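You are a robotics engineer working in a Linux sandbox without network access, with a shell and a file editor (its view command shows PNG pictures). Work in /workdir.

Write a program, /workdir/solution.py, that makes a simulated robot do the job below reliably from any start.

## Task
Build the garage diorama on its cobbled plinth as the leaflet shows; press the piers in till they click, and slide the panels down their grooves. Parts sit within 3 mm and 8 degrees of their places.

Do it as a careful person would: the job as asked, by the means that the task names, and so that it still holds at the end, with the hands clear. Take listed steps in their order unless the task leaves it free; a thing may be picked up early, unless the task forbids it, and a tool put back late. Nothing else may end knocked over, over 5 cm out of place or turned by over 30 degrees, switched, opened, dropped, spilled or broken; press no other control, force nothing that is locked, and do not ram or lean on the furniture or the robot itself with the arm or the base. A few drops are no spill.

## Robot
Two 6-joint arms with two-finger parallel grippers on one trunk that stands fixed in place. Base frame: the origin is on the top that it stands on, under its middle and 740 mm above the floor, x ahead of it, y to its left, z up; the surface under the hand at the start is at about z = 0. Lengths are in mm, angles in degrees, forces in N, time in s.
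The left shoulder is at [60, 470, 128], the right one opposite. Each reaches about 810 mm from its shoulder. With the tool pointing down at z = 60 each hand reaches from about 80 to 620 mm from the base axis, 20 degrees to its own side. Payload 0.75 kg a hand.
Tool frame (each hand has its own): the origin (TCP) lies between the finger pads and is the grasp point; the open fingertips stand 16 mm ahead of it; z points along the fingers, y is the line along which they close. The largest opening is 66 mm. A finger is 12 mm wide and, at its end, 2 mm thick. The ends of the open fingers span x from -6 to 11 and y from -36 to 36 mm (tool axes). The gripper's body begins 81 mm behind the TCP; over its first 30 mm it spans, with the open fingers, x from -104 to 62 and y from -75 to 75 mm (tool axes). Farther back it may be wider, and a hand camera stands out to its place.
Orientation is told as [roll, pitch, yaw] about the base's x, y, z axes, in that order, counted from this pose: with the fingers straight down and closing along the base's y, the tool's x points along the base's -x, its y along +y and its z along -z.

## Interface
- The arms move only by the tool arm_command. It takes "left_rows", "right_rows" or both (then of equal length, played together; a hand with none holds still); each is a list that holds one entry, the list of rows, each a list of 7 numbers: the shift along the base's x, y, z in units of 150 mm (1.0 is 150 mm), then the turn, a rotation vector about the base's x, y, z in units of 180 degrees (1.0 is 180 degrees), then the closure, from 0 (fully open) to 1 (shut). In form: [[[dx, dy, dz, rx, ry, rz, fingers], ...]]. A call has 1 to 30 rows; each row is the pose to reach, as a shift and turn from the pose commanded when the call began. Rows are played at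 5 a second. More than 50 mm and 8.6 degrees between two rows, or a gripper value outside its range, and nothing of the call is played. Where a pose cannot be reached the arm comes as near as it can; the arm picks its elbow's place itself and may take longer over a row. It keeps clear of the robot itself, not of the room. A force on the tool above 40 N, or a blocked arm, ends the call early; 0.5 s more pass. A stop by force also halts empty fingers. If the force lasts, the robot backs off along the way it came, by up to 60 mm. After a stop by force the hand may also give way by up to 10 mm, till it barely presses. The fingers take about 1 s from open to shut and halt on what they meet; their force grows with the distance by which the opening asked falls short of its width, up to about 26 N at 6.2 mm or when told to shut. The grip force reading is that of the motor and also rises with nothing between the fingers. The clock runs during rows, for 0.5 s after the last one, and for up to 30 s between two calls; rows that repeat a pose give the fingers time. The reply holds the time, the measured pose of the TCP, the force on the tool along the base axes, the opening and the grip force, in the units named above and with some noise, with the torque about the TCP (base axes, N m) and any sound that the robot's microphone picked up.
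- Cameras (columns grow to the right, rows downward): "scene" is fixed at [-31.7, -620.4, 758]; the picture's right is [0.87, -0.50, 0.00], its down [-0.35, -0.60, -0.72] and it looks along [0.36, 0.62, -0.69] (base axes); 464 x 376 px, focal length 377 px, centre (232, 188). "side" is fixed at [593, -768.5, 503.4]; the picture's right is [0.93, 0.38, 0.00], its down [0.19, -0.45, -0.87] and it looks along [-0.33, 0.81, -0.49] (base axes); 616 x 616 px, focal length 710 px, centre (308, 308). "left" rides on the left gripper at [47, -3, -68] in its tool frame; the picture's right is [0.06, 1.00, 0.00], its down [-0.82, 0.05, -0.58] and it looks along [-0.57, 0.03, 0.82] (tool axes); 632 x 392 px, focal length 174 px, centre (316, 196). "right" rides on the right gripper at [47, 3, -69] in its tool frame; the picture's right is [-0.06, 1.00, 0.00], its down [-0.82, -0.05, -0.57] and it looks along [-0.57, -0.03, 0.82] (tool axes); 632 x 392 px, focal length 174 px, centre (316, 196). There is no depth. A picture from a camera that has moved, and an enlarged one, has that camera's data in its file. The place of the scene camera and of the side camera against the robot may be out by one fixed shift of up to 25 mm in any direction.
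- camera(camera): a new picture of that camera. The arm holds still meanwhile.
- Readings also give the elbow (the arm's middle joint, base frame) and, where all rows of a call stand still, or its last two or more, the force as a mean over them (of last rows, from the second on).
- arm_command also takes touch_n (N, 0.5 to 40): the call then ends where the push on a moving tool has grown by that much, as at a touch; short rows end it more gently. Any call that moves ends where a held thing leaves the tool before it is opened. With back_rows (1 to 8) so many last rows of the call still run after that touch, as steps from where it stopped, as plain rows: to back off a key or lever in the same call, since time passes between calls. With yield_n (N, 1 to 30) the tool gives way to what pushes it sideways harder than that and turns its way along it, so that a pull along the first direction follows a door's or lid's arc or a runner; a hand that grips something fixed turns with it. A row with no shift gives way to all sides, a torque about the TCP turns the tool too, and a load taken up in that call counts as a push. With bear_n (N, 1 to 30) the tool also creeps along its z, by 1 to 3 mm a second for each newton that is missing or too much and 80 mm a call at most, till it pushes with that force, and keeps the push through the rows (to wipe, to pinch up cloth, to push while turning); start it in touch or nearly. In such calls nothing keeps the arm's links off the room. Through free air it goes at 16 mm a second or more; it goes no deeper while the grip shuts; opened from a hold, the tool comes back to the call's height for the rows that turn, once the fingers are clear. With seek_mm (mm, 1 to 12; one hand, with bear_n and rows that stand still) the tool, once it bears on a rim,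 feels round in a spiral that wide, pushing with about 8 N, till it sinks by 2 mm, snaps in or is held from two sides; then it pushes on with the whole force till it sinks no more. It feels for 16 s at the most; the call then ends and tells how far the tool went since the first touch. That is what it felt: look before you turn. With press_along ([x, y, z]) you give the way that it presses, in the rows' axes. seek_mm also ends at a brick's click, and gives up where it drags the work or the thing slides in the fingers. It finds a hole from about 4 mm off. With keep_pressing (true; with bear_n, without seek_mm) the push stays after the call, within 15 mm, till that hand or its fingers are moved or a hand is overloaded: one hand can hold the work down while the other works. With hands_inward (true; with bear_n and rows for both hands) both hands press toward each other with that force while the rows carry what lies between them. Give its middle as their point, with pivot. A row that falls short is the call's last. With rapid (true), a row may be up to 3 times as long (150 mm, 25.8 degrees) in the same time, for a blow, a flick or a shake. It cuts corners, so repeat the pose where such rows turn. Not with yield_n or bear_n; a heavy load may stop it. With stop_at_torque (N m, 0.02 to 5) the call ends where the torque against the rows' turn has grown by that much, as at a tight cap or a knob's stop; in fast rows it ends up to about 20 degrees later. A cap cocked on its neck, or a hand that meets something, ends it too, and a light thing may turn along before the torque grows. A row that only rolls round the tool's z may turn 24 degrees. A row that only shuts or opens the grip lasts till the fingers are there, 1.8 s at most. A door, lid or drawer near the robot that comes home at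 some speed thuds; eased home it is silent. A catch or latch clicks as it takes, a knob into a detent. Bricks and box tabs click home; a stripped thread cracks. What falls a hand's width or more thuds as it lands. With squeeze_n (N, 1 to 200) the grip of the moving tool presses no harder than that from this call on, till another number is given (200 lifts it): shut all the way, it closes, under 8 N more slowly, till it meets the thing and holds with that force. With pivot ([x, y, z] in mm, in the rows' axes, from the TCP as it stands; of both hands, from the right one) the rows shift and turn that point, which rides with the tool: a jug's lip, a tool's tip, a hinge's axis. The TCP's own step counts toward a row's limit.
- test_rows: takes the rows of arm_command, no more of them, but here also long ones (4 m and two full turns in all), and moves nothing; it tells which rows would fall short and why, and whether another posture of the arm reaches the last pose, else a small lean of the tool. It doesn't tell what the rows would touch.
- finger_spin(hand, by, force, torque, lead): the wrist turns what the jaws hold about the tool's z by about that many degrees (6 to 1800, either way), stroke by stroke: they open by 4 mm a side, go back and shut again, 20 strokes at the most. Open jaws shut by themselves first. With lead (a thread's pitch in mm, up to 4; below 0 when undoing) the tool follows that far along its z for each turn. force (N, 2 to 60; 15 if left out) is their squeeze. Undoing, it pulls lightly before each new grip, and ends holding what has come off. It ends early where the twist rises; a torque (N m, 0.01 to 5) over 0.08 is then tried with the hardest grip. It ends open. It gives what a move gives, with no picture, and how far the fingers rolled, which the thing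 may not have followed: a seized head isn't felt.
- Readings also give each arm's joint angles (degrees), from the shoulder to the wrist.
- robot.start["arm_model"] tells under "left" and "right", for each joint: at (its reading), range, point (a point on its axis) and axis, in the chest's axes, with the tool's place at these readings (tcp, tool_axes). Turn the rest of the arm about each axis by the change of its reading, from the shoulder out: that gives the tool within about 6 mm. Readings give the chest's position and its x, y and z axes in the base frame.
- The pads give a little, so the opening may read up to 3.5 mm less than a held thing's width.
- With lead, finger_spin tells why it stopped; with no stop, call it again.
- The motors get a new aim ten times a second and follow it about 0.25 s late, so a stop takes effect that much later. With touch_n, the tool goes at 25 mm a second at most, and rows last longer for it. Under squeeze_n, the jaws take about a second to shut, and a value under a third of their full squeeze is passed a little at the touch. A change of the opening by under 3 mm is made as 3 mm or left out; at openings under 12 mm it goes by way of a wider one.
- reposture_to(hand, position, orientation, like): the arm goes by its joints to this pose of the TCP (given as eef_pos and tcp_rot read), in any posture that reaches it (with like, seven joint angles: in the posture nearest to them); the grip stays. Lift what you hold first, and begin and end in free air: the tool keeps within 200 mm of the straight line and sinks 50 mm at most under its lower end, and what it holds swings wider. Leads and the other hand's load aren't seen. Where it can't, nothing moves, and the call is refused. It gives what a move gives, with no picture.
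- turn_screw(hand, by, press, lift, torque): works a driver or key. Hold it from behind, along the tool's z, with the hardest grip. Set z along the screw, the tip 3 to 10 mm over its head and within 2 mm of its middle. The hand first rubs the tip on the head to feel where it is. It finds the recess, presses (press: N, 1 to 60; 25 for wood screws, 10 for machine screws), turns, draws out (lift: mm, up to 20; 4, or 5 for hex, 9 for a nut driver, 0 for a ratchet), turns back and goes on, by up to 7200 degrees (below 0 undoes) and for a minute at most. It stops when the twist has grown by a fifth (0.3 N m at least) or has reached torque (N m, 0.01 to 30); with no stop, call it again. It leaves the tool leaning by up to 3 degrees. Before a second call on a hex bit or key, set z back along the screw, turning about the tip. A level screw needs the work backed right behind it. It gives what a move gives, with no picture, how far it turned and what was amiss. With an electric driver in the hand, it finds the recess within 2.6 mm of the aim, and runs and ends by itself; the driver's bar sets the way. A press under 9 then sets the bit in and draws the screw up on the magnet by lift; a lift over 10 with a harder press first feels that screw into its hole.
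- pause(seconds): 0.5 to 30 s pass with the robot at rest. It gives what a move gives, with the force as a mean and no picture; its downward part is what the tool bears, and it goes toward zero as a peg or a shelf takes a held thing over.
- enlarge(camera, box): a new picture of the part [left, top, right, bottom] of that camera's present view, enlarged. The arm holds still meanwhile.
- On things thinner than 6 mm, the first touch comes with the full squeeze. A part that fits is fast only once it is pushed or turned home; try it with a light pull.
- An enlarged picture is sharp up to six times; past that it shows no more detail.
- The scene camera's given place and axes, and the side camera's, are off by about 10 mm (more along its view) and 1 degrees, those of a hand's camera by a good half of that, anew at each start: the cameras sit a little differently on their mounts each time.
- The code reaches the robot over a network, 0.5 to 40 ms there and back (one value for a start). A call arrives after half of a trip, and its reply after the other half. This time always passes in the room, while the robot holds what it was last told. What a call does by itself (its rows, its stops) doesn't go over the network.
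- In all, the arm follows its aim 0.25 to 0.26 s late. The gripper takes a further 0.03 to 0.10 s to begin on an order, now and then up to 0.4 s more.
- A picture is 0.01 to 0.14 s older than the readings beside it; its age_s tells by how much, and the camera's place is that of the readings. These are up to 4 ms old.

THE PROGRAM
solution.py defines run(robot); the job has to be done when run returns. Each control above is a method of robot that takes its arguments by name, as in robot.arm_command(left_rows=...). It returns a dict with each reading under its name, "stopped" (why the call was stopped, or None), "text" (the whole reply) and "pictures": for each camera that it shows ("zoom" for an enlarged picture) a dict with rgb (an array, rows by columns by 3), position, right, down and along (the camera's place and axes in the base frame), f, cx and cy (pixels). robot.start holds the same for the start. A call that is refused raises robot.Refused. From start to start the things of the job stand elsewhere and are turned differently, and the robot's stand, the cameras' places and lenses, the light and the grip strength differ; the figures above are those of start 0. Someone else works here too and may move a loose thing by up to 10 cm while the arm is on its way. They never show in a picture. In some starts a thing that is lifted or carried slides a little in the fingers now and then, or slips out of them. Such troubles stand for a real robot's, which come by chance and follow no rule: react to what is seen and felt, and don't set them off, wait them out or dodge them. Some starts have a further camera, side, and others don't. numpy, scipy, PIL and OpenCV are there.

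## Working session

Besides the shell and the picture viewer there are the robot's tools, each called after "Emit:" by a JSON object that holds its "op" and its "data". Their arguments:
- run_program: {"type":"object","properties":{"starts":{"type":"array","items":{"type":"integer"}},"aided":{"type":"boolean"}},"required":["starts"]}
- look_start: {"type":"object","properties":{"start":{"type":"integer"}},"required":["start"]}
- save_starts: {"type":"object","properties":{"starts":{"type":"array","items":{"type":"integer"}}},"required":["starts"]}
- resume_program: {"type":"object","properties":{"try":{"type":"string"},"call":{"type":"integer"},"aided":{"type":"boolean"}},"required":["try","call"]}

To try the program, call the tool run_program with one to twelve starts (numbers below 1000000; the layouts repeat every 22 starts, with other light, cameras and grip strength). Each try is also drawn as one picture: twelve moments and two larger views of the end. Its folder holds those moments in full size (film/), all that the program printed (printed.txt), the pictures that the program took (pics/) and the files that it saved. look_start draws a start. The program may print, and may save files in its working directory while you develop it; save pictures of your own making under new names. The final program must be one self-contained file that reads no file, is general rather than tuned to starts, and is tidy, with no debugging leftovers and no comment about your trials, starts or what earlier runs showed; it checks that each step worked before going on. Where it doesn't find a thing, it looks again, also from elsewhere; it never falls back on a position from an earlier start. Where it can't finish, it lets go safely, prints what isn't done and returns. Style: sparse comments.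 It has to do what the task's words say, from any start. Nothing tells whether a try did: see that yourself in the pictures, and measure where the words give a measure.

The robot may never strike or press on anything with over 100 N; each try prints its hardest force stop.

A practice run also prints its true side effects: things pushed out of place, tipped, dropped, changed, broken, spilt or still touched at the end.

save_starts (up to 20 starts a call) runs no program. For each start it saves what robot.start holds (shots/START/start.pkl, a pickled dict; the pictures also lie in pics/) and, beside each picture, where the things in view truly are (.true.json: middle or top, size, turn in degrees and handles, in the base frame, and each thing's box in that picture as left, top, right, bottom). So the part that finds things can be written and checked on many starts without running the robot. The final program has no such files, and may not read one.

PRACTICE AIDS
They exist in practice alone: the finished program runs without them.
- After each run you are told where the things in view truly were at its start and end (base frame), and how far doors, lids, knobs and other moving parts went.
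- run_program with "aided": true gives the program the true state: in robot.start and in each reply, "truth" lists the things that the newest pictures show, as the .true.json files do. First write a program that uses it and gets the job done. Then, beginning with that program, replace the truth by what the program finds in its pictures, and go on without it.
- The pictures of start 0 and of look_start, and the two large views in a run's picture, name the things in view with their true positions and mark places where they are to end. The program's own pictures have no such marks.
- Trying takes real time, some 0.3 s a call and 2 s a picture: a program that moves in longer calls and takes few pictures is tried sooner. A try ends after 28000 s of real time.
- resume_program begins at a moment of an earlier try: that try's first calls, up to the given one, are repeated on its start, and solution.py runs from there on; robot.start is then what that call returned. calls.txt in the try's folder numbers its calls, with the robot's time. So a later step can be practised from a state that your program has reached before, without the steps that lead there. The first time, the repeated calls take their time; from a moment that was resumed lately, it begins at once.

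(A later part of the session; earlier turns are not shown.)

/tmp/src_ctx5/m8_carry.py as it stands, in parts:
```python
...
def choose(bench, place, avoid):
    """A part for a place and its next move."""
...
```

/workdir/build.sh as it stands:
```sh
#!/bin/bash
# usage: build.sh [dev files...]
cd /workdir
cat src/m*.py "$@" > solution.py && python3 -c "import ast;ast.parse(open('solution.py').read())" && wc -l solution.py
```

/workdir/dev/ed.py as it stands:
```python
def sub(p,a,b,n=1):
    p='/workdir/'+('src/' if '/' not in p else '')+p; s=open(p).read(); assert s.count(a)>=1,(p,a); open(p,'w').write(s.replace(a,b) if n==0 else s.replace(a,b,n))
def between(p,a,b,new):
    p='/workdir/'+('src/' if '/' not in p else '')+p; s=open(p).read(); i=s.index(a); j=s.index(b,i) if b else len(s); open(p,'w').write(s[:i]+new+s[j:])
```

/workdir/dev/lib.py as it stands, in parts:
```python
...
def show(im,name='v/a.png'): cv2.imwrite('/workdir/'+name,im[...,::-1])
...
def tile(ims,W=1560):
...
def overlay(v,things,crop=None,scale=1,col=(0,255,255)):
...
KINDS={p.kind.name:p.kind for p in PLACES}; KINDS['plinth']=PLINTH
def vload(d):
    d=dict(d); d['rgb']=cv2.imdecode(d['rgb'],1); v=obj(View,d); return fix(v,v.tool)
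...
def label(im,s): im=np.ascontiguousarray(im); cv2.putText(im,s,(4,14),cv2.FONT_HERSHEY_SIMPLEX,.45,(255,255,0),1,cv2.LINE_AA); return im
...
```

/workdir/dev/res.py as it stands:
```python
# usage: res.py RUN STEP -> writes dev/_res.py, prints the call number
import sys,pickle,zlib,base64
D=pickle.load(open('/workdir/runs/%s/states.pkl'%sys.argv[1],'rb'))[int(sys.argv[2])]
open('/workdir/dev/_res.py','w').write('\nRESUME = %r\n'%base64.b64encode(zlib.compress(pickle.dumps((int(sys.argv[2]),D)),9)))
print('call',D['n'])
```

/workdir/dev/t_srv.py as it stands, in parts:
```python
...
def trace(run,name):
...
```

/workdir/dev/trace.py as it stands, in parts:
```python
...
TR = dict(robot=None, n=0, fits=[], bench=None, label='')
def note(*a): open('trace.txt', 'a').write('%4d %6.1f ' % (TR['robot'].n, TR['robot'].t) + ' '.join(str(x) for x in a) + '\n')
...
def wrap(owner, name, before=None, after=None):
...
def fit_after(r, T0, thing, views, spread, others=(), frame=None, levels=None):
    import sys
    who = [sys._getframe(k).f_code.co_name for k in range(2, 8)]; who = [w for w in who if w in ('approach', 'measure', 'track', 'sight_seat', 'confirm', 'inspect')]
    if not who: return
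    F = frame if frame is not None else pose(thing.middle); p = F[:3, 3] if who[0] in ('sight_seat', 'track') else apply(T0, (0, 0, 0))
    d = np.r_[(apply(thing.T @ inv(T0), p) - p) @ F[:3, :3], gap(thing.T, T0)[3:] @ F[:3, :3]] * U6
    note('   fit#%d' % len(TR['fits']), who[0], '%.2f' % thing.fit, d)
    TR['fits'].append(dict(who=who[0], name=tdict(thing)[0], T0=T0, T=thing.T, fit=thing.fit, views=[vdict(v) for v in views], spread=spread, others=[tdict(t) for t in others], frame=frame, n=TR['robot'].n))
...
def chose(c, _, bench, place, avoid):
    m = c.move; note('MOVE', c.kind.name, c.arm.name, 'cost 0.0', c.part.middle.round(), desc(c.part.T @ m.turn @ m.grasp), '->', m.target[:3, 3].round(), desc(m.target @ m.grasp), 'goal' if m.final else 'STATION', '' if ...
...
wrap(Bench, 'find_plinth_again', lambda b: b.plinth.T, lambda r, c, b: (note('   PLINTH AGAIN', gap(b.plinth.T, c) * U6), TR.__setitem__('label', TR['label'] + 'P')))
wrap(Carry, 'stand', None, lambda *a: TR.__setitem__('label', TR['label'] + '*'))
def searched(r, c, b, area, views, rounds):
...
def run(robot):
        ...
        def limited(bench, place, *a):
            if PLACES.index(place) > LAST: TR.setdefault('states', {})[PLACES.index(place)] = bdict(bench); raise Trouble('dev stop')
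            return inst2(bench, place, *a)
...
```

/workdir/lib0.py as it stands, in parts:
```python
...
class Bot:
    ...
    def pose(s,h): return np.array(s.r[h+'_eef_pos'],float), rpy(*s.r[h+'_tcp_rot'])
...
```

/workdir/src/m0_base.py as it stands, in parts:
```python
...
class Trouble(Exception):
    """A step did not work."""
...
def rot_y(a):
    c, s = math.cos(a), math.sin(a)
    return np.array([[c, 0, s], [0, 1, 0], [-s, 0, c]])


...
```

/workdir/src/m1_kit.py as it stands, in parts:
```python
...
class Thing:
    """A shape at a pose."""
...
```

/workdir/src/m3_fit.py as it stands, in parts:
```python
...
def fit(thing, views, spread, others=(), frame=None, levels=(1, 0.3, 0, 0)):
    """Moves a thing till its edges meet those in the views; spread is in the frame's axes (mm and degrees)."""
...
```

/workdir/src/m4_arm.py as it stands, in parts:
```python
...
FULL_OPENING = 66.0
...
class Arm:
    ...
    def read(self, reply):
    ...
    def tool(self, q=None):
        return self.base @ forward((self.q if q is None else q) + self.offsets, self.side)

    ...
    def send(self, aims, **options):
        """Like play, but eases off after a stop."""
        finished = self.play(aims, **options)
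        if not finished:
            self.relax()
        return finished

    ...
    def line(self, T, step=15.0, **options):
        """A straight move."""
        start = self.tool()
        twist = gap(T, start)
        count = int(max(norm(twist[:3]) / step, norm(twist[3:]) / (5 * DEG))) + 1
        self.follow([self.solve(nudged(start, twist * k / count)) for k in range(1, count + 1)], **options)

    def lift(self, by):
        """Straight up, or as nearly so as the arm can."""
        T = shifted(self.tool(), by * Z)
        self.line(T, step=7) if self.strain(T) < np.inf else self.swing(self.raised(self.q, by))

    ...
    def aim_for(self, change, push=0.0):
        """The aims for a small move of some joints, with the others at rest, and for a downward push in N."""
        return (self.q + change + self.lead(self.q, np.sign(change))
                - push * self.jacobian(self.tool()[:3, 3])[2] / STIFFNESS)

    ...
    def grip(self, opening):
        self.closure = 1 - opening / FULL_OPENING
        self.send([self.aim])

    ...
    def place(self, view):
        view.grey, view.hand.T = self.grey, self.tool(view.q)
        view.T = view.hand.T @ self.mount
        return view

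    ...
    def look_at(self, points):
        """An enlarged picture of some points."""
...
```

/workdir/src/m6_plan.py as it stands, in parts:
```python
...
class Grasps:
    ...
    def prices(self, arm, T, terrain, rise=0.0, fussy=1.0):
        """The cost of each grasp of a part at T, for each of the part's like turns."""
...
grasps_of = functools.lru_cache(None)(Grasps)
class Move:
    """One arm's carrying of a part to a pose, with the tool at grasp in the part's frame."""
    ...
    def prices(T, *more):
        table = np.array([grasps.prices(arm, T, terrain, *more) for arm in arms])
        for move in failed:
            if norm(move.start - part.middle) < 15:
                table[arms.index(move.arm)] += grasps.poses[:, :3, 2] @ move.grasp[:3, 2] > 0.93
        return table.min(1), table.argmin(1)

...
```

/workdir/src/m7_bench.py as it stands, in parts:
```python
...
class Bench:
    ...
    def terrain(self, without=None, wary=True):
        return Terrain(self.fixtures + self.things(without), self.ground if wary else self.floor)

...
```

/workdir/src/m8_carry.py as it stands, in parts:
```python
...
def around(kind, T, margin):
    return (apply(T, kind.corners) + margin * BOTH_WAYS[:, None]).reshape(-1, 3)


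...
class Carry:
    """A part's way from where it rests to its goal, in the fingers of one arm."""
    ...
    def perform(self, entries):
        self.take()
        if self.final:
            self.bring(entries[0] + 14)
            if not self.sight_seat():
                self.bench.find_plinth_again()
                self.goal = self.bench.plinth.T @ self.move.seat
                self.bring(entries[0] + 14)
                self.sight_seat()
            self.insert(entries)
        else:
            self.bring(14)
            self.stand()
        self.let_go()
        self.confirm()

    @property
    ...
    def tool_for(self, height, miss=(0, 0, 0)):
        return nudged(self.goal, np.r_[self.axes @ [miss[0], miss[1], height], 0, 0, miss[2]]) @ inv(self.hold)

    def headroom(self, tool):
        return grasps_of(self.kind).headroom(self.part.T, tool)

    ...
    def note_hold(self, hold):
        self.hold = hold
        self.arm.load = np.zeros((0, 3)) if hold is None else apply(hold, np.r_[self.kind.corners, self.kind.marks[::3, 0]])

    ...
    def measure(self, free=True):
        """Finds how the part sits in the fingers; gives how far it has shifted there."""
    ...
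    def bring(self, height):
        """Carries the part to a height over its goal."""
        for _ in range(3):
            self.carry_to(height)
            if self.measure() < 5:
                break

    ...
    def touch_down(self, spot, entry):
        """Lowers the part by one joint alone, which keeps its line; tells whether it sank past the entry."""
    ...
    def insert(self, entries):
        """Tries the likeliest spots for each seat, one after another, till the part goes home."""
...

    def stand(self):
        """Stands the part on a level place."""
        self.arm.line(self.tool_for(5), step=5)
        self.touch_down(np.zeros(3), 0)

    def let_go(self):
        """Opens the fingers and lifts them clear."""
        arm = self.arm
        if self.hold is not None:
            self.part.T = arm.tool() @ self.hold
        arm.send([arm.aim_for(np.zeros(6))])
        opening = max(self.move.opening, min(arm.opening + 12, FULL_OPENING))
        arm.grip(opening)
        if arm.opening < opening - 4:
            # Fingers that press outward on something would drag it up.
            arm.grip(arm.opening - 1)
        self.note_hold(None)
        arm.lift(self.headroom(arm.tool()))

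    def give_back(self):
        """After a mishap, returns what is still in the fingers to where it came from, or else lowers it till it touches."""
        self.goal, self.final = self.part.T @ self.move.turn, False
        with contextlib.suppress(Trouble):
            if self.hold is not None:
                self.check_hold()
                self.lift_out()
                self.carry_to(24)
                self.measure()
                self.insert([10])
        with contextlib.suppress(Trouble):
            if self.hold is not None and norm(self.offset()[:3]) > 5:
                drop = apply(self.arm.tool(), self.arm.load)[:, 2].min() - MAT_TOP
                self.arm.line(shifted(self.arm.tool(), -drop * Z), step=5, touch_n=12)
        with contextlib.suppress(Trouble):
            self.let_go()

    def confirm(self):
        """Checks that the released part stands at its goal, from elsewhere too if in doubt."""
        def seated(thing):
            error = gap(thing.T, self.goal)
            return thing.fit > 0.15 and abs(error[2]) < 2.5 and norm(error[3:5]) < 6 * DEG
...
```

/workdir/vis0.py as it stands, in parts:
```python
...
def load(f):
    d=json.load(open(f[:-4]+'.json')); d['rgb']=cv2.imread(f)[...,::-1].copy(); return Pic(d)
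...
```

```bash
cd /workdir && export OMP_NUM_THREADS=1; cat > dev/t_rel2.py <<'EOF'
exec(open('/workdir/dev/lib.py').read())
R=pickle.load(open('runs/034_start149/release.pkl','rb'))
ims=[]
for i in (0,18,19,36,45,47):
    v=vload(R[i]['view']); ims.append(label(overlay(v,[Thing(KINDS['yard panel'],R[i]['T'])],scale=.8),'%d %s'%(i,np.round(R[i]['fits'],2))))
show(tile(ims))
EOF
python3 dev/t_rel2.py
```

```text
(no output)
```

View /workdir/v/a.png

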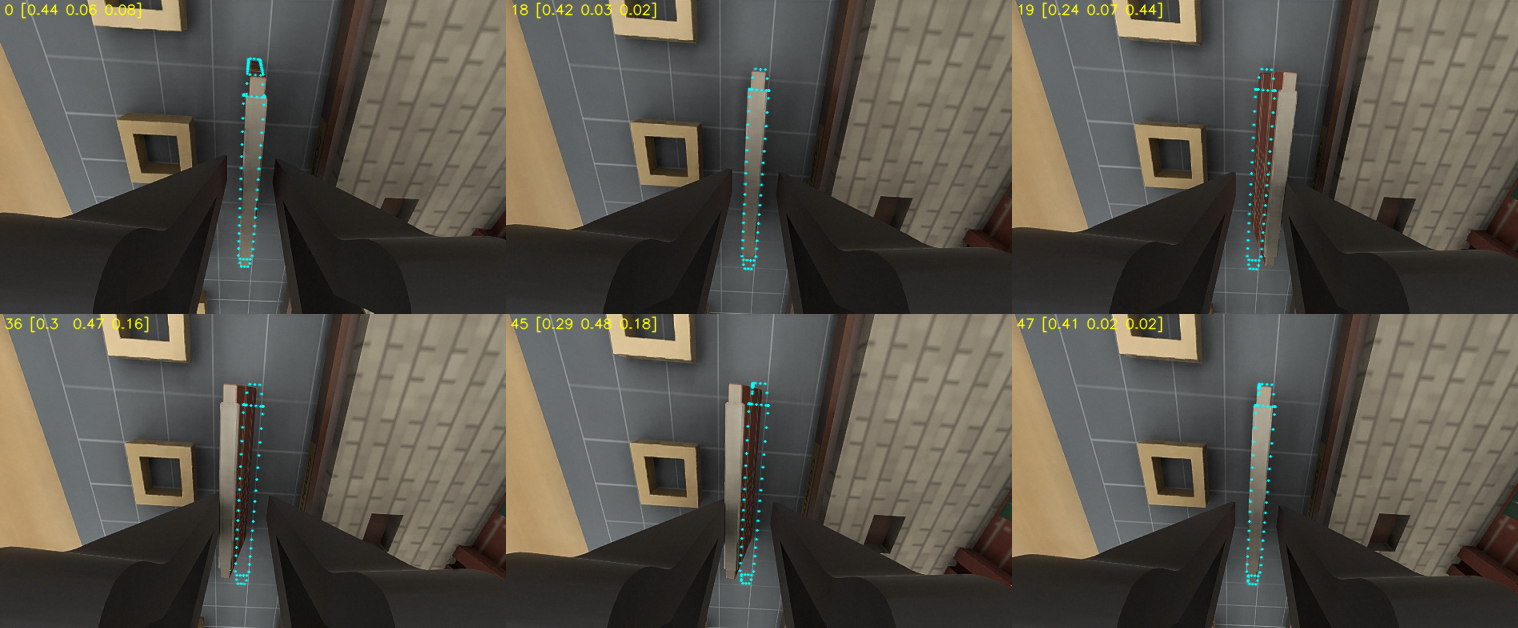

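```bash
cd /workdir && cat src/m1_kit.py && cat dev/ed.py && cat src/m9_job.py
```

```text
BRICK, BLUE, GREEN, BLACK, PALE, SLATE, HOLE, ANY, HAND_PAINT = range(9)


def box(wide, long, low, high, paint, x=0.0, y=0.0):
    return np.array(list(itertools.product((x - wide / 2, x + wide / 2), (y - long / 2, y + long / 2),
                                           (low, high)))), paint


def turned(profile, paint, x=0.0, y=0.0):
    """A round solid from (diameter, height) pairs."""
    angles = np.arange(12) * math.pi / 6
    return np.array([[x + d / 2 * math.cos(a), y + d / 2 * math.sin(a), z] for d, z in profile for a in angles]), paint


def gable(wide, long, low, eaves, ridge, paint, y=0.0):
    return np.r_[box(wide, long, low, eaves, paint, 0, y)[0], [[0, y - long / 2, ridge], [0, y + long / 2, ridge]]], paint


class Shape:
    """A union of painted convex solids."""

    def __init__(self, solids):
        self.solids = solids
        self.paints = np.array([paint for _, paint in solids])
        self.corners = np.concatenate([corners for corners, _ in solids])
        self.middle = (self.corners.min(0) + self.corners.max(0)) / 2
        self.radius = norm(self.corners - self.middle).max()
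        planes, marks = [], []
        for corners, _ in solids:
            hull = ConvexHull(corners)
            planes.append(np.unique(hull.equations.round(5) + 0.0, axis=0))
            for i, k in itertools.product(range(len(hull.simplices)), range(3)):
                j = hull.neighbors[i, k]
                if j > i and hull.equations[i, :3] @ hull.equations[j, :3] < 0.9999:
                    a, b = corners[np.delete(hull.simplices[i], k)]
                    count = int(1.3 * norm(b - a) ** 0.6) + 1
                    marks += [[a + (b - a) * (n + 0.5) / count, unit(b - a), *hull.equations[[i, j], :3]]
                              for n in range(count)]
        self.planes = np.concatenate(planes)
        self.owner = np.repeat(np.arange(len(solids)), [len(p) for p in planes])
        self.first = np.searchsorted(self.owner, np.arange(len(solids)))
        self.marks = np.array(marks)

    def outside(self, points):
        """About how far points lie outside each solid."""
        return np.maximum.reduceat(points @ self.planes[:, :3].T + self.planes[:, 3], self.first, -1)

    def cast(self, T, origin, rays):
        """Distance, paint and normal of what unit rays meet first when the shape stands at T."""
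        origin, rays = apply(inv(T), origin), rays @ T[:3, :3]
        reach, paint, normal = np.full(len(rays), np.inf), np.full(len(rays), ANY), np.zeros((len(rays), 3))
        near = np.flatnonzero(norm(np.cross(rays, self.middle - origin)) < self.radius)
        if len(near):
            slope = rays[near] @ self.planes[:, :3].T + 1e-12
            t = -(self.planes[:, :3] @ origin + self.planes[:, 3]) / slope
            entries = np.where(slope < 0, t, -np.inf)
            enter = np.maximum.reduceat(entries, self.first, 1)
            enter[(enter < 0) | (enter > np.minimum.reduceat(np.where(slope > 0, t, np.inf), self.first, 1))] = np.inf
            solid = enter.argmin(1)
            face = np.where(self.owner == solid[:, None], entries, -np.inf).argmax(1)
            reach[near], normal[near] = enter.min(1), self.planes[face, :3] @ T[:3, :3].T
            paint[near] = np.where(reach[near] < np.inf, self.paints[solid], ANY)
        return reach, paint, normal

    def filled(self, step, margin=0.0):
        """A lattice of points over the shape's bounding box."""
        low, high = self.corners.min(0) - margin, self.corners.max(0) + margin
        counts = np.ceil((high - low) / step).astype(int)
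        return low + (np.indices(counts).reshape(3, -1).T + 0.5) * (high - low) / counts


class Kind(Shape):
    """A sort of part: its origin lies under its middle as it stands."""

    def __init__(self, name, solids, turns, holds, play, lying=False, clicks=False):
        super().__init__(solids)
        self.name, self.turns, self.holds, self.play, self.clicks = name, turns, holds, play, clicks
        self.rests = [np.eye(3)] + [rot_y(math.pi / 2)] * lying
        self.height = self.corners[:, 2].max()
        self.slenderness = self.height / np.ptp(solids[0][0][:, 0])


def pier(name, height):
    solids = [box(16, 16, 0, 8, PALE), box(16, 16, 8, height - 4, BRICK), box(16, 16, height - 4, height, PALE)]
    holds = [(X, 16, (height - 9) * Z, 0, 130), (X, 16, height / 2 * Z, 50, 130)]
    return Kind(name, solids, 4, holds, (1.2, 1.2, 8), True, True)


def panel(name, long, high, trim, windows=()):
    for y in windows:
        trim = trim + [box(4.1, 22, 28, 54, ANY, 0, y), box(5.6, 26, 25, 28, PALE, 0, y), box(5.6, 26, 54, 57, PALE, 0, y)]
    body = np.r_[box(3.5, long - 2, 0, 1, BRICK)[0], box(4, long, 1.2, high, BRICK)[0]], BRICK
    return Kind(name, [body] + trim, 2, [(X, 4, (high - 8) * Z, 0, 60)], (0.55, 0.9, long / 2))


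# A hold is a closing direction, the width there, its place and the least and greatest lean of the hand.
TALL_PIER, SHORT_PIER = pier("tall pier", 76), pier("short pier", 48)
DOOR = panel("door panel", 100, 68, [box(4.1, 60, 0, 52, GREEN), box(5, 68, 52, 61, PALE)])
LONG_WINDOW = panel("long window panel", 100, 68, [], (-22, 22))
SHORT_WINDOW = panel("short window panel", 70, 68, [], (0,))
YARD_WALL = panel("yard panel", 70, 36, [box(5.4, 60, 34, 36.6, PALE)])
ROOF = Kind("roof", [box(102, 132, 0, 6, ANY), gable(112, 138, 6, 6.5, 31, SLATE),
                     box(16, 42, 27, 41, PALE, 0, 12), gable(22, 46, 41, 42, 46, SLATE, 12),
                     box(20, 20, 25, 38, BRICK, 0, -42), box(13.6, 13.6, 37, 38.05, HOLE, 0, -42)],
            1, [(s * X, 22, (0, 12, 41), 0, 60) for s in (1, -1)], (0.8, 0.8, 60))
CHIMNEY = Kind("chimney", [box(13, 13, 0, 24, BRICK), box(15, 15, 24, 26.5, PALE), turned([(6.5, 26.5), (6.5, 34)], BRICK)],
               4, [(X, 13, 18 * Z, 0, 130)], (1.2, 1.2, 7), True)
DRUM = Kind("drum", [turned([(15, 0), (16.7, 1), (16.7, 25), (15, 26)], BLUE)], 24, [(X, 16.4, 18.5 * Z, 0, 130)], (1.2, 1.2, 0), True)
PUMP = Kind("pump", [box(13, 18, 0, 49, BRICK), box(13.6, 12, 33, 44, PALE), turned([(11, 49), (11, 58), (4.5, 62)], PALE)],
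            2, [(Y, 18, 39 * Z, 0, 130), (X, 13, 39 * Z, 0, 130)], (1.2, 1.2, 9), True)
LANTERN = Kind("lantern", [turned([(13, 0), (13, 25), (4.2, 29)], BLACK), turned([(4.2, 29), (4.2, 87)], BLACK),
                           turned([(7, 87), (10, 99)], PALE), turned([(15, 99), (15, 100), (1, 106)], BLACK)],
               24, [(X, 13, 20 * Z, 35, 130), (X, 4.2, 52 * Z, 30, 130)], (1.2, 1.2, 0), True)

PLINTH_TOP = 29.0
SOCKET = 8.0
PIER_SPOTS = [(65, 0), (65, 110), (-15, 0), (-15, 110), (65, -80), (-15, -80)]
DRUM_SPOTS, PUMP_SPOT, LANTERN_SPOT = [(22, -40), (-55, -112)], (-60, 12), (-62, 122)
PLINTH = Shape([box(180, 290, 5, 21, ANY), box(174, 284, 21, PLINTH_TOP, PALE), box(13.6, 18.6, 21, 29.05, HOLE, *PUMP_SPOT)]
               + [box(16.6, 16.6, 21, 29.05, HOLE, *spot) for spot in PIER_SPOTS]
               + [turned([(17.7, 21), (17.7, 29.05)], HOLE, *spot) for spot in DRUM_SPOTS]
               + [turned([(14.2, 21), (14.2, 29.05)], HOLE, *LANTERN_SPOT)])


class Place:
    """Where a part belongs on the plinth; entries are the heights over it at which the part enters its seats."""

    def __init__(self, kind, x, y, z, *entries, yaw=0):
        self.kind, self.entries = kind, entries
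        self.T = pose([x, y, z], rot_z(yaw * DEG))


# In the leaflet's order.
PLACES = ([Place(kind, *spot, PLINTH_TOP - SOCKET, SOCKET) for kind, spot in zip([TALL_PIER] * 4 + [SHORT_PIER] * 2, PIER_SPOTS)]
          + [Place(LONG_WINDOW, 65, 55, PLINTH_TOP, 68), Place(DOOR, -15, 55, PLINTH_TOP, 68),
             Place(SHORT_WINDOW, 25, 0, PLINTH_TOP, 68, yaw=90), Place(SHORT_WINDOW, 25, 110, PLINTH_TOP, 68, yaw=90),
             Place(YARD_WALL, 65, -40, PLINTH_TOP, 68, 40), Place(YARD_WALL, 25, -80, PLINTH_TOP, 40, yaw=90),
             Place(ROOF, 25, 55, 91, 6), Place(CHIMNEY, 25, 13, 121, 8)]
          + [Place(kind, *spot, PLINTH_TOP - SOCKET, SOCKET)
             for kind, spot in zip([DRUM, DRUM, PUMP, LANTERN], [*DRUM_SPOTS, PUMP_SPOT, LANTERN_SPOT])])


def finger(opening, side):
    sections = [(16, -3, 7.5, 2), (-10, -12, 16.5, 10), (-30, -20, 24, 20), (-45, -26, 30, 26), (-70, -20, 20, 27)]
    return np.array([[(x - 2) * (1 - y / 60) + 2, side * (opening / 2 + y), z] for z, back, front, thick in sections
                     for x in (back, front) for y in (0, thick)]), HAND_PAINT


@functools.lru_cache(None)
def hand_shape(opening):
    """Fingers, rail, camera, housing and wrist, in the tool's frame."""
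    return Shape([finger(opening, 1), finger(opening, -1), box(40, 152, -102, -72, HAND_PAINT),
                  box(24, 44, -95, -72, HAND_PAINT, 53), box(85, 54, -140, -88, HAND_PAINT, -82.5),
                  box(80, 70, -200, -102, HAND_PAINT)])


class Thing:
    """A shape at a pose."""

    def __init__(self, shape, T):
        self.shape, self.T = shape, T
        self.fit = self.evidence = 0.0

    @property
    def lying(self):
        return self.T[2, 2] < 0.5

    @property
    def middle(self):
        return apply(self.T, self.shape.middle)
def sub(p,a,b,n=1):
    p='/workdir/'+('src/' if '/' not in p else '')+p; s=open(p).read(); assert s.count(a)>=1,(p,a); open(p,'w').write(s.replace(a,b) if n==0 else s.replace(a,b,n))
def between(p,a,b,new):
    p='/workdir/'+('src/' if '/' not in p else '')+p; s=open(p).read(); i=s.index(a); j=s.index(b,i) if b else len(s); open(p,'w').write(s[:i]+new+s[j:])


def press(bench, spot, done, most):
    """Pushes down on a spot with shut fingers, harder and harder till it is done."""
    turns = [pointing(yaw * DEG, lean * DEG) for yaw in range(0, 360, 30) for lean in range(0, 50, 10)]
    tools = np.array([pose(spot + 6 * Z - R @ TIPS, R) for R in turns])
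    terrain = bench.terrain(wary=False)
    cost = terrain.hand_cost(tools, 0) + 6 * (1 + tools[:, 2, 2])
    costs = np.array([cost + arm.strain(tools) + 0.7 * (arm is not bench.busy) for arm in bench.arms])
    if costs.min() == np.inf:
        return
    side, index = np.unravel_index(costs.argmin(), costs.shape)
    arm, tool = bench.arms[side], tools[index]
    bench.use(arm)
    travel(arm, arm.raised(arm.solve(tool), 25), terrain)
    arm.grip(0)
    arm.line(tool, step=8)
    arm.settle(tool, TIPS, FINE * 2.5)
    for push in range(0, most + 1, 4):
        arm.send([arm.aim_for(arm.solve(shifted(tool, -7 * Z)) - arm.q, push)])
        if done():
            break
    arm.lift(30)


def latch_piers(bench, near):
    """Presses the piers home again that have popped out of their click, the nearest first."""
    piers = sorted((part for part in bench.built if part.shape.clicks), key=lambda part: norm(part.middle - near))
    roofs = [part for part in bench.built if part.shape is ROOF]
    for most, pier in itertools.product((12, 28), piers):
        before, spot = bench.unlatched(), apply(pier.T, pier.shape.height * Z)
        if roofs and pier.shape is TALL_PIER:
            spot = apply(roofs[0].T, [0, math.copysign(61, apply(inv(roofs[0].T), spot)[1]), 31])
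        if before > 0:
            with contextlib.suppress(Trouble):
                press(bench, spot, lambda: bench.unlatched() < before, most)


def choose(bench, place, failed):
    """A part for a place and its next move."""
    if not any(part.shape is place.kind for part in bench.loose):
        bench.search(FIELD, [], 3)
    goal = bench.plinth.T @ place.T
    parts = sorted((part for part in bench.loose if part.shape is place.kind), key=lambda part: norm(part.middle - goal[:3, 3]))
    for wary, part in itertools.product((True, False), parts):
        terrain = bench.terrain(part, wary)
        move = plan(bench.arms, part, goal, place.entries[0], terrain, lambda: bench.stations(part, terrain), failed)
        if move:
            move.wary, move.seat = wary, inv(bench.plinth.T) @ move.target
            return Carry(bench, part, move)
    raise Trouble("no %s is within reach" % place.kind.name if parts else "no %s is to be seen" % place.kind.name)


def install(bench, place):
    """Brings a part to a place, starting afresh after a mishap."""
    failed = []
    for _ in range(10):
        carry = choose(bench, place, failed)
        try:
            carry.perform(place.entries)
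        except Rethink:
            continue
        except (Trouble, ValueError, carry.arm.robot.Refused) as trouble:
            print("Starting the step again, as %s." % trouble)
            failed.append(carry.move)
            carry.give_back()
            bench.find_again(carry.part, carry.arm)
            continue
        if carry.final:
            bench.loose.remove(carry.part)
            bench.built.append(carry.part)
            latch_piers(bench, carry.part.middle)
            return
    raise Trouble("the %s does not stay in hand or in place" % place.kind.name)


def run(robot):
    bench = Bench(robot)
    try:
        bench.survey()
        for place in PLACES:
            install(bench, place)
    except (Trouble, ValueError, robot.Refused) as trouble:
        print("Stopped, as %s." % trouble)
    with contextlib.suppress(Trouble, robot.Refused):
        bench.use(None)
    undone = [place.kind.name for place in PLACES[len(bench.built):]] + ["a pier's click"] * bench.unlatched()
    print("Not done: %s." % ", ".join(undone) if undone else "The diorama is built.")
```

```bash
cd /workdir && grep -h STATION runs/02[689]*/trace.txt runs/03[03]*/trace.txt | sed 's/.*MOVE //; s/ \(left\|right\) cost.*//' | sort | uniq -c; grep -n "def nudged" -A10 src/m0_base.py; cat src/m7_bench.py
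```

```text
      2 chimney
      5 drum
      2 roof
     21 short pier
     41 yard panel
74:def nudged(T, twist, about=None):
75-    """T shifted by twist[:3] and turned by twist[3:] about a point (its origin if left out)."""
76-    about = T[:3, 3] if about is None else about
77-    R = rot(twist[3:])
78-    return pose(about + R @ (T[:3, 3] - about) + twist[:3], R @ T[:3, :3])
79-
80-
81-def gap(A, B):
82-    """The twist that takes B to A."""
83-    return np.r_[A[:3, 3] - B[:3, 3], rotvec(A[:3, :3] @ B[:3, :3].T)]
84-


# Places of the left hand over the mat (x, y, z, yaw, tilt, roll); the right hand mirrors them.
SURVEY = [(0, 300, 170, 0, 0, 0), (40, 260, 150, -60, 10, 10), (10, 330, 160, 70, -10, 0), (-40, 200, 210, -130, 0, -10),
          (-150, 230, 170, -100, 20, 0), (-190, 90, 170, -170, -10, 10), (-130, 130, 170, 30, -15, 0),
          (-80, 100, 150, 0, 25, -10), (30, 100, 140, -45, 0, 0), (-20, 20, 160, -80, 15, 15), (60, 30, 150, -45, 30, 0),
          (70, 160, 150, -150, -10, -10), (90, 280, 140, -90, -10, 0)]
REST = (-90, 400, 230, 0, 0, 0)


def over_mat(arm, x, y, z, yaw, tilt, roll):
    return arm.solve(pose([x, -arm.side * y, z], pointing(-arm.side * yaw * DEG, tilt * DEG, -arm.side * roll * DEG)))


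def covered(things, margin):
    """The map's cells within a margin of some things."""
    mask = np.zeros(MAP_SIZE, np.uint8)
    for thing in things:
        cells = np.rint((apply(thing.T, thing.shape.corners)[:, :2] - MAP_LOW) / MAP_CELL).astype(np.int32)
        cv2.fillConvexPoly(mask, cv2.convexHull(cells[:, ::-1].copy()), 1)
    return cv2.dilate(mask, disc(margin)) > 0


class Bench:
    """The arms, and what is known of the table."""

    def __init__(self, robot):
        self.arms = [Arm(robot, name) for name in ("left", "right")]
        self.busy = self.plinth = None
        self.fixtures, self.loose, self.built = [], [], []
        self.bare = np.zeros(MAP_SIZE, bool)
        self.floor = np.float32(MAT_TOP) * (np.abs(map_points()) < MAT_HALF).all(2)
        self.ground = self.floor

    def things(self, without=None):
        return [thing for thing in [self.plinth, *self.built, *self.loose] if thing and thing is not without]

    def terrain(self, without=None, wary=True):
        return Terrain(self.fixtures + self.things(without), self.ground if wary else self.floor)

    def missing(self):
        return lacking([place.kind for place in PLACES], self.loose + self.built)

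    def unlatched(self):
        """How many of the built piers have been heard to pop out of their click."""
        return sum(part.shape.clicks for part in self.built) - sum(arm.clicks for arm in self.arms)

    def use(self, arm):
        """Takes the other arm out of the way."""
        other = self.busy
        if other not in (arm, None):
            travel(other, over_mat(other, *REST), self.terrain(wary=False))
        self.busy = arm

    def survey(self):
        """Calibrates both arms on the mat, then finds the plinth and the parts."""
        for arm in self.arms:
            arm.lens.grey = arm.grey = mat_colour([arm.lens], arm.grey)
        to_mat, views = inv(find_mat([arm.lens for arm in self.arms])), []
        for arm in self.arms:
            arm.base = to_mat @ arm.base
            arm.relax()
            arm.swing(over_mat(arm, *REST))
        for arm in self.arms:
            own = []
            for stop in SURVEY:
                arm.swing(over_mat(arm, *stop))
                own.append(arm.look())
            arm.grey = mat_colour(own, arm.grey)
            arm.calibrate([arm.place(view) for view in own])
            arm.swing(over_mat(arm, *REST))
            views += own
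        feet = [arm.base[:3, 3] * [1, 1, 0] for arm in self.arms]
        trunk = (feet[0] + feet[1]) / 2 - SHOULDER[0] * unit(np.cross(feet[0] - feet[1], Z))
        self.fixtures = [Thing(ARM_BASE, pose(foot)) for foot in feet] + [Thing(MAST, pose(trunk))]
        self.plinth = find_plinth(Evidence(views, np.array([-MAT_HALF, MAT_HALF])), views)
        self.map_ground(views)
        self.search(FIELD, views, 3)
        if not self.plinth:
            raise Trouble("the plinth is not to be seen")
        self.map_ground(views)

    def map_ground(self, views):
        """Marks what is neither bare nor a known thing: low stands on the mat, and anything beside it."""
        self.bare |= bare_ground(views)
        racked = [part for part in self.loose if part.shape.slenderness > 3.5 and not part.lying]
        known = self.things() + self.fixtures
        unknown = ~self.bare & np.where(self.floor > 0, ~covered(known, 10) | covered(racked, 10), ~covered(known, 16))
        unknown = cv2.morphologyEx(unknown.astype(np.uint8), cv2.MORPH_OPEN, disc(3))
        depth = MAP_CELL * cv2.distanceTransform(unknown * (self.floor == 0), cv2.DIST_L2, 3)
        self.ground = self.floor + np.maximum(9 * unknown, np.minimum(4 * depth, 20 + 2 * depth)).astype(np.float32)

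    def look_over(self, points, views, count, enlarged=False):
        """Adds views of some points, each from the arm that is nearer to them."""
        terrain = self.terrain()
        distances = np.array([norm(points - arm.base[:3, 3]) for arm in self.arms])
        for arm, distance in sorted(zip(self.arms, distances), key=lambda pair: pair[0] is not self.busy):
            near = points[distance <= distances.min(0)]
            for q in viewpoints(arm, near, terrain, views, math.ceil(count * len(near) / len(points))) if len(near) else []:
                with contextlib.suppress(Trouble):
                    self.use(arm)
                    arm.closure = float(len(arm.load) > 0)
                    travel(arm, q, terrain)
                    views.append(arm.look_at(points) if enlarged else arm.look())
        return views

    def search(self, area, views, rounds):
        """Looks over an area from more and more places till no part is missing."""
        for least in (0.3, 0.28, 0.26)[:rounds]:
            points = map_points()[::8, ::8]
            unknown = ~bare_ground(views) & ~covered(self.things() + self.fixtures, 10)
            unknown = cv2.morphologyEx(unknown.astype(np.uint8), cv2.MORPH_OPEN, disc(3))
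            wide = cv2.morphologyEx(unknown, cv2.MORPH_OPEN, disc(45)) * (self.ground > 60) * bool(views)
            open_to = cv2.dilate(unknown & ~cv2.dilate(wide, disc(20)), disc(6))[::8, ::8] > 0
            points = points[open_to & ((points > area[0]) & (points < area[1])).all(2)]
            if len(points):
                self.look_over(np.c_[points, np.full(len(points), 25.0)], views, 4 + int(np.ptp(area, axis=0).prod() / 6e4))
            evidence = Evidence(views, area)
            self.plinth = self.plinth or find_plinth(evidence, views)
            if self.plinth:
                known = self.fixtures + self.built + self.loose
                self.loose += find_parts(self.missing(), evidence, views, self.plinth, known, least)
            if not self.missing():
                return

    def find_again(self, part, arm):
        """Looks for a part that has gone astray, where it was and under the hand."""
        self.loose.remove(part)
        spots = np.array([part.middle[:2], arm.tool()[:2, 3]])
        self.search(np.clip([spots.min(0) - 150, spots.max(0) + 150], *FIELD + [[-60], [60]]), [], 2)

    def assembly(self, parts):
        """The plinth with some parts on it, as one thing."""
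        T = self.plinth.T
        solids = [(apply(inv(T) @ part.T, corners), paint) for part in parts for corners, paint in part.shape.solids]
        return Thing(Shape(PLINTH.solids + solids), T)

    def move_plinth(self, T, focus):
        """Slides the plinth and all on it along the mat, to agree with T at the focus."""
        twist = gap(T @ inv(self.plinth.T) @ pose(focus), pose(focus)) * [1, 1, 0, 0, 0, 1]
        for thing in [self.plinth, *self.built]:
            thing.T = nudged(thing.T, twist, focus)

    def track(self, views, focus, others):
        """Follows the plinth, which slides a little as parts go in; gives its pose as the views show it, if they do."""
        piers = [part for part in self.built if part.shape.clicks]
        seen = fit(self.assembly(piers), views, [1.8, 1.8, 0.5, 0.15, 0.15, 0.6],
                   [thing for thing in others if thing not in [self.plinth, *piers]], pose(focus))
        if seen.fit > 0.3:
            self.move_plinth(seen.T, focus)
            return seen.T

    def find_plinth_again(self):
        views = self.look_over(apply(self.plinth.T, PLINTH.filled(40.0, 30.0) * [1, 1, 0]) + PLINTH_TOP * Z, [], 6)
        area = np.clip(self.plinth.T[:2, 3] + [[-250, -300], [250, 300]], *FIELD)
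        seen = find_plinth(Evidence(views, area), views, self.assembly(self.built).shape)
        if seen:
            self.move_plinth(seen.T, seen.T[:3, 3])

    def stations(self, part, terrain):
        """Free and level places to stand or lay a part on: some that both arms reach, and some near it."""
        kind, found = part.shape, []
        level = (self.bare & (self.floor > 0)) | covered([self.plinth, part], 2)
        spots = np.array(list(itertools.product(range(-150, 151, 15), range(-405, 406, 15))), float)
        turns = [rot_z(yaw * DEG) for yaw in range(0, 360 // kind.turns, 30)]
        turns += [rot_z(yaw * DEG) @ kind.rests[1] for yaw in range(0, 360, 45) if part.lying and kind.rests[1:]]
        for R in turns:
            foot = kind.filled(5.0, 4.0) @ R.T
            foot = foot[foot[:, 2] < foot[:, 2].min() + 1] * [1, 1, 0]
            floors, rise = floor_at(spots, self.plinth), -(kind.corners @ R[2]).min()
            points = foot + np.c_[spots, floors][:, None]
            free = (level.ravel()[map_index(points)] & (floor_at(points, self.plinth) == points[..., 2])).all(1)
            free &= terrain.cost(np.array([pose(p) for p in np.c_[spots, floors + 9.5]]), foot, (1, 1, 1, 0)) == 0
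            free[free] = PLINTH.outside(apply(inv(self.plinth.T), points[free]) - Z)[..., 2:].min((1, 2), initial=1) > 0
            places = np.c_[spots, floors + rise][free]
            for distance in (np.max([norm(places - arm.base[:3, 3]) for arm in self.arms], 0), norm(places - part.middle)):
                for _ in range(6 if R[2, 2] > 0.5 else 3):
                    if distance.min(initial=np.inf) < np.inf:
                        found.append(pose(places[distance.argmin()], R))
                        distance[norm(places - found[-1][:3, 3]) < 44] = np.inf
        return found
```

```bash
cd /workdir && cp -r src /tmp/src_ctx9_0 && python3 - <<'EOF'
exec(open('dev/ed.py').read())
sub('m8_carry.py','''            self.insert(entries)
        else:
            self.bring(14)
            self.stand()
        self.let_go()
        self.confirm()''','''            self.insert(entries)
            self.let_go()
        else:
            self.bring(14)
            self.stand()
        self.withdraw()
        self.confirm()''')
between('m8_carry.py','    def stand(self):','    def give_back(self):','''    def stand(self):
        """Stands the part on a level place, and does so again if it tips as the fingers open."""
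        arm = self.arm
        for _ in range(8):
            arm.line(self.tool_for(5), step=5)
            self.touch_down(np.zeros(3), 0)
            self.expected, self.views = self.hold, []
            self.let_go()
            if not (self.kind.slenderness > 9 and self.leans_on_finger()):
                return
            arm.grip(0)
            self.note_hold(self.expected)
            arm.lift(9)
            self.measure()
        raise Trouble("the %s does not stay upright" % self.kind.name)

    def leans_on_finger(self):
        arm, T = self.arm, self.part.T
        arm.send([arm.aim] * 5)
        views = [arm.look_at(around(self.kind, T, 8))]
        lean = (arm.opening - self.move.width) / 2 / self.kind.height
        tries = [Thing(self.kind, T @ pose(R=rot_y(way * lean))) for way in (0, -1, 1)]
        upright, *tipped = (fit(thing, views, [0.7, 0.7, 0.4, 0.3, 1.5, 1], self.others, T).fit for thing in tries)
        return max(tipped) > 0.8 * upright

    def let_go(self):
        arm = self.arm
        if self.hold is not None:
            self.part.T = arm.tool() @ self.hold
        arm.send([arm.aim_for(np.zeros(6))])
        opening = max(self.move.opening, min(arm.opening + 12, FULL_OPENING))
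        arm.grip(opening)
        if arm.opening < opening - 4:
            # Fingers that press outward on something would drag it up.
            arm.grip(arm.opening - 1)
        self.note_hold(None)

    def withdraw(self):
        self.arm.lift(self.headroom(self.arm.tool()))

''')
sub('m8_carry.py','''        with contextlib.suppress(Trouble):
            self.let_go()
''','''        with contextlib.suppress(Trouble):
            self.let_go()
            self.withdraw()
''')
sub('dev/trace.py','''wrap(Carry, 'stand', None,''','''wrap(Carry, 'leans_on_finger', None, lambda r, c, s: r and (note('   TIPPED'), TR.__setitem__('label', TR['label'] + 'T')))
wrap(Carry, 'stand', None,''')
sub('dev/trace.py',"'confirm', 'inspect')]","'confirm', 'leans_on_finger')]")
EOF
cat > dev/d12.py <<'EOF'


def install(bench, place):
    c = choose(bench, place, []); move = c.move; part = c.part
    for k in range(36):
        c.perform(place.entries)
        move.turn = np.eye(4); part.fit = 0.4
        G = grasps_of(part.shape); terrain = bench.terrain(part)
        cost = np.array([G.prices(a, part.T, terrain) for a in bench.arms])
        side = bench.arms.index(move.arm) if k % 9 < 8 else 1 - bench.arms.index(move.arm)
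        ok = np.argwhere(cost[side] < cost[side].min() + 0.7); t, i = ok[np.random.default_rng(k).integers(len(ok))]
        target = move.target @ G.turns[t]
        move = Move(bench.arms[side], G, i, G.turns[t], part.middle, target, False); move.wary = True
        c = Carry(bench, part, move); chose(c, None, bench, place, None)
    raise Trouble('dev stop')
EOF
python3 dev/res.py 033_start148 10 && ./build.sh dev/trace.py dev/_res.py dev/d12.py && python3 -c "import solution"
```

```text
call 442
2081 solution.py
```

Emit:
{"op": "resume_program", "data": {"try": "033_start148", "call": 442}}

```text
start 148: the program ran to its end; ended at 1246 s after 629 calls; force stops 0; side effects: none; picture: runs/035_start148/film.png
truly, at the start (base frame, mm): long window panel middle [475.0, 370.0, 39.0], turned -90.0 degrees; garage door panel middle [400.0, 370.0, 39.0], turned -90.0 degrees; short window panel middle [475.0, 243.0, 39.0], turned -90.0 degrees; short window panel middle [400.0, 243.0, 39.0], turned -90.0 degrees; low yard panel middle [315.0, 370.0, 23.0], turned -90.0 degrees; low yard panel middle [315.0, 250.0, 23.0], turned -90.0 degrees; slate roof middle [444.0, -356.0, 28.0], turned -158.0 degrees; brick chimney middle [534.0, -229.0, 17.0], turned -179.0 degrees; petrol dispenser middle [325.0, -275.0, 36.0], turned -90.0 degrees; street lantern post middle [325.0, -345.0, 58.0], turned -90.0 degrees; blue oil drum middle [271.0, -173.0, 18.0], turned 90.0 degrees; blue oil drum middle [280.0, -203.0, 18.0], turned 173.0 degrees; tall brick pier middle [243.0, 155.0, 43.0], turned -90.0 degrees; tall brick pier middle [243.0, 99.0, 43.0], turned -90.0 degrees; tall brick pier middle [243.0, 43.0, 43.0], turned -90.0 degrees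; tall brick pier middle [243.0, -13.0, 43.0], turned -90.0 degrees
truly, at the end (base frame, mm): long window panel middle [465.0, 71.0, 63.0], turned 90.0 degrees; garage door panel middle [385.0, 70.0, 63.0], turned 90.0 degrees; short window panel middle [425.0, 126.0, 63.0], turned 0.0 degrees; short window panel middle [425.0, 15.0, 63.0], turned 0.0 degrees; low yard panel middle [315.0, 370.0, 23.0], turned -90.0 degrees; low yard panel middle [341.0, 58.0, 47.0], turned -120.0 degrees; slate roof middle [444.0, -356.0, 28.0], turned -158.0 degrees; brick chimney middle [534.0, -229.0, 17.0], turned -179.0 degrees; petrol dispenser middle [325.0, -275.0, 36.0], turned -90.0 degrees; street lantern post middle [325.0, -345.0, 58.0], turned -90.0 degrees; blue oil drum middle [271.0, -173.0, 18.0], turned 90.0 degrees; blue oil drum middle [280.0, -203.0, 18.0], turned 173.0 degrees; tall brick pier middle [384.0, 126.0, 59.0], turned 92.0 degrees; tall brick pier middle [464.0, 126.0, 59.0], turned 0.0 degrees; tall brick pier middle [465.0, 16.0, 59.0], turned -179.0 degrees; tall brick pier middle [385.0, 16.0, 59.0], turned 179.0 degrees
Stopped, as the yard panel has moved.
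Not done: yard panel, yard panel, roof, chimney, drum, drum, pump, lantern, a pier's click.
.*.*.*.*.*.*.*.*.*.*.*.*.*.*.*.*.*.*.*.T~.*~.*.*.*.* | calls 1071 t 1246.5 real 1094
```

```bash
cd /workdir && grep -B14 -A16 TIPPED runs/035_start148/trace.txt | cut -c1-150; echo ...; tail -n 40 runs/035_start148/trace.txt | cut -c1-150; grep leans runs/035_start148/trace.txt | awk '{printf "%s ", $5; if (NR%3==0) printf "| "}'
```

```text
 926 1081.5    fit#173 confirm 0.45 [-0.21 -1.28  0.05 -1.02  0.38 -0.14]
 926 1081.5    fit#174 confirm 0.36 [-0.13 -1.11 -0.01 -1.29  0.38 -0.14]
 926 1081.5    fit#175 confirm 0.34 [-0.08 -0.94 -0.07 -0.76  0.02 -0.03]
 926 1081.5 MOVE yard panel left cost 0.0 [-15.  44.  47.] lean 20 az 60 -> [-15.  45.  29.] lean 20 az 60 STATION 
 929 1089.6    fit#176 approach 0.38 [ 0.66  0.01 -0.03  0.19 -0.07 -0.01]
 930 1091.0         settle True 0 [-0.14  0.71  0.95 -0.09 -0.01 -0.03] q3 60
 934 1093.8    fit#177 measure 0.61 [-0.75 -0.19  0.06  0.01 -0.32 -0.22]
 934 1093.8    took w 2.7 [-1.85 -0.19 -0.64  0.01 -0.35 -0.22]
 936 1095.3    fit#178 measure 0.63 [-0.79 -0.21  0.05  0.02 -0.4  -0.18]
 944 1101.9         settle True 7 [-0.03  0.11 -1.51 -0.1  -0.18  0.25] q3 61
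 946 1103.7    touch False aim [0. 0. 0.] off [-0.17  0.03  0.   -0.2  -0.27 -0.3 ] Fz 8 calls 9
 950 1107.9    fit#179 leans_on_finger 0.26 [ 0.13  0.36 -0.05 -0.03  0.16  0.25]
 950 1107.9    fit#180 leans_on_finger 0.17 [ 0.27  0.34 -0.06 -0.02  0.21 -0.24]
 950 1107.9    fit#181 leans_on_finger 0.52 [ 0.    0.41 -0.13 -0.06  0.66  0.39]
 950 1107.9    TIPPED
 953 1110.2    fit#182 measure 0.61 [-0.06 -0.06 -0.06  0.04 -0.    0.02]
 953 1110.2    fit#183 measure 0.61 [ 0.23 -0.08  0.08  0.03 -0.19 -0.  ]
 953 1110.2    SLIP [0.27 0.75 0.  ] down [0.34 0.94] m 0.88
 953 1110.2    fit#184 measure 0.61 [-0.06 -0.06 -0.06  0.04 -0.    0.02]
 960 1115.9         settle True 6 [-0.21 -0.29 -1.18 -0.09  0.05 -0.05] q3 61
 962 1117.8    touch False aim [0. 0. 0.] off [ 0.08 -0.38 -0.52 -0.2  -0.16  0.13] Fz 5 calls 8
 966 1121.8    fit#185 leans_on_finger 0.24 [ 0.07  0.15 -0.03 -0.01  0.22  0.37]
 966 1121.8    fit#186 leans_on_finger 0.11 [ 0.19  0.08 -0.01 -0.    0.11 -0.22]
 966 1121.8    fit#187 leans_on_finger 0.15 [-0.31  0.06 -0.04 -0.01 -1.21  0.47]
 968 1123.6    fit#188 confirm 0.25 [-0.32  0.37 -0.18 -0.14  0.43  0.52]
 968 1123.6    fit#189 confirm 0.30 [-1.55 -2.43 -1.48 -0.81  0.78  0.99]
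 968 1123.6    fit#190 confirm 0.12 [-0.36 -0.81 -0.41 -0.27  0.1   0.03]
 968 1123.6 MOVE yard panel left cost 0.0 [-15.  45.  47.] lean 20 az -120 -> [-15.  45.  29.] lean 20 az -120 STATION 
 971 1131.6    fit#191 approach 0.11 [ 0.26  0.23 -0.   -0.02 -0.01  0.29]
 971 1131.6    fit#192 approach 0.34 [-1.83 -3.2   0.02 -0.04 -0.21  1.06]
 973 1133.8         settle True 1 [ 0.73 -0.47  0.57 -0.07  0.08 -0.13] q3 60
...
1009 1169.5    fit#207 leans_on_finger 0.18 [ 0.44  0.04 -0.01 -0.    0.04 -0.64]
1009 1169.5    fit#208 leans_on_finger 0.23 [ 0.08  0.02 -0.01  0.01 -0.73  0.05]
1011 1171.3    fit#209 confirm 0.41 [-0.48 -0.18 -0.27  0.44 -0.17 -0.03]
1011 1171.3    fit#210 confirm 0.57 [-1.13 -1.07 -0.73  1.36 -0.32  0.33]
1011 1171.3    fit#211 confirm 0.39 [-1.81 -2.61 -0.58  0.44  0.3   0.54]
1017 1182.1    fit#212 confirm 0.54 [-0.8  -0.76 -0.15 -0.16 -0.   -0.29]
1017 1182.1    fit#213 confirm 0.54 [-0.85 -0.75 -3.88 -0.18  0.07 -0.29]
1017 1182.1    fit#214 confirm 0.20 [-0.84 -0.69 -0.59  1.47  2.22 -0.13]
1017 1182.1 MOVE yard panel left cost 0.0 [-16.  44.  47.] lean 10 az 60 -> [-15.  45.  29.] lean 10 az 60 STATION 
1020 1191.5    fit#215 approach 0.34 [ 0.16  0.26 -0.02  0.08  0.05  0.19]
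1022 1193.8         settle True 1 [-0.18  0.71 -0.71  0.12 -0.08 -0.29] q3 68
1026 1196.6    fit#216 measure 0.51 [-0.53 -0.14  0.08 -0.   -0.32 -0.21]
1026 1196.6    took w 2.7 [-0.5  -0.14  0.36 -0.   -0.27 -0.21]
1028 1198.0    fit#217 measure 0.50 [-0.54 -0.15  0.06 -0.01 -0.31 -0.23]
1038 1206.3         settle True 9 [ 0.29 -0.36  0.23 -0.08 -0.25  0.02] q3 68
1040 1208.1    touch False aim [0. 0. 0.] off [ 0.41 -0.16  0.35  0.04 -0.23 -0.06] Fz 7 calls 11
1044 1211.5    fit#218 leans_on_finger 0.38 [ 0.53 -0.08 -0.01 -0.05  0.27 -0.11]
1044 1211.5    fit#219 leans_on_finger 0.16 [ 0.64 -0.17  0.   -0.    0.63 -0.47]
1044 1211.5    fit#220 leans_on_finger 0.20 [ 0.32 -0.16  0.01  0.01 -1.18 -0.15]
1046 1213.3    fit#221 confirm 0.37 [-0.96  1.05 -0.03  0.17 -0.1  -0.01]
1046 1213.3    fit#222 confirm 0.38 [-1.17  0.25 -0.06  0.79 -0.29 -0.08]
1046 1213.3    fit#223 confirm 0.41 [-1.39 -0.54 -0.44  1.25 -0.38 -0.21]
1046 1213.3 MOVE yard panel left cost 0.0 [-16.  46.  47.] lean 5 az -120 -> [-15.  45.  29.] lean 5 az -120 STATION 
1049 1221.5    fit#224 approach 0.32 [-0.48 -0.   -0.   -0.16  0.09  0.01]
1050 1222.9         settle True 0 [ 0.12 -0.24 -0.18 -0.03 -0.03 -0.04] q3 71
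1054 1225.9    fit#225 measure 0.33 [ 0.04 -0.15  0.09 -0.01 -0.44 -0.22]
1054 1225.9    took w 2.7 [-0.18 -0.15  0.15 -0.01 -0.45 -0.22]
1056 1227.3    fit#226 measure 0.34 [ 0.   -0.15  0.09 -0.03 -0.5  -0.21]
1060 1230.9         settle True 3 [-0.05 -0.34 -0.79 -0.26 -0.09 -0.11] q3 70
1062 1232.8    touch False aim [0. 0. 0.] off [ 1.22 -0.71 -0.11 -0.09 -0.02  0.13] Fz 6 calls 5
1066 1236.0    fit#227 leans_on_finger 0.21 [ 0.48 -0.19 -0.01 -0.04  0.33  0.16]
1066 1236.0    fit#228 leans_on_finger 0.11 [ 0.68 -0.26  0.02  0.01  1.94  0.1 ]
1066 1236.0    fit#229 leans_on_finger 0.11 [-0.01 -0.3   0.    0.02 -0.9  -0.17]
1068 1237.6    fit#230 confirm 0.43 [ 0.79 -1.7   0.13 -0.18 -0.08 -0.08]
1068 1237.6    fit#231 confirm 0.43 [ 0.94 -1.58 -0.14 -0.61 -0.18  0.1 ]
1068 1237.6    fit#232 confirm 0.38 [ 1.11 -1.48 -0.22 -1.02 -0.11  0.54]
1068 1237.6 MOVE yard panel left cost 0.0 [-14.  43.  47.] lean 20 az -120 -> [-15.  45.  29.] lean 20 az -120 STATION 
1070 1239.9    fit#233 approach 0.23 [0.18 0.22 0.02 0.01 0.05 0.16]
1070 1239.9    fit#234 approach 0.23 [0.14 0.29 0.01 0.05 0.18 0.17]
1070 1239.9    TROUBLE in approach the yard panel has moved
0.37 0.17 0.18 | 0.47 0.13 0.14 | 0.45 0.20 0.23 | 0.42 0.13 0.20 | 0.31 0.10 0.14 | 0.47 0.16 0.11 | 0.32 0.06 0.06 | 0.40 0.16 0.19 | 0.45 0.18 0.18 | 0.60 0.27 0.24 | 0.60 0.28 0.26 | 0.62 0.28 0.26 | 0.58 0.30 0.28 | 0.64 0.29 0.25 | 0.61 0.26 0.15 | 0.58 0.28 0.24 | 0.63 0.30 0.22 | 0.58 0.27 0.28 | 0.39 0.12 0.11 | 0.26 0.17 0.52 | 0.24 0.11 0.15 | 0.24 0.07 0.06 | 0.46 0.18 0.23 | 0.38 0.16 0.20 | 0.21 0.11 0.11 | 
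```

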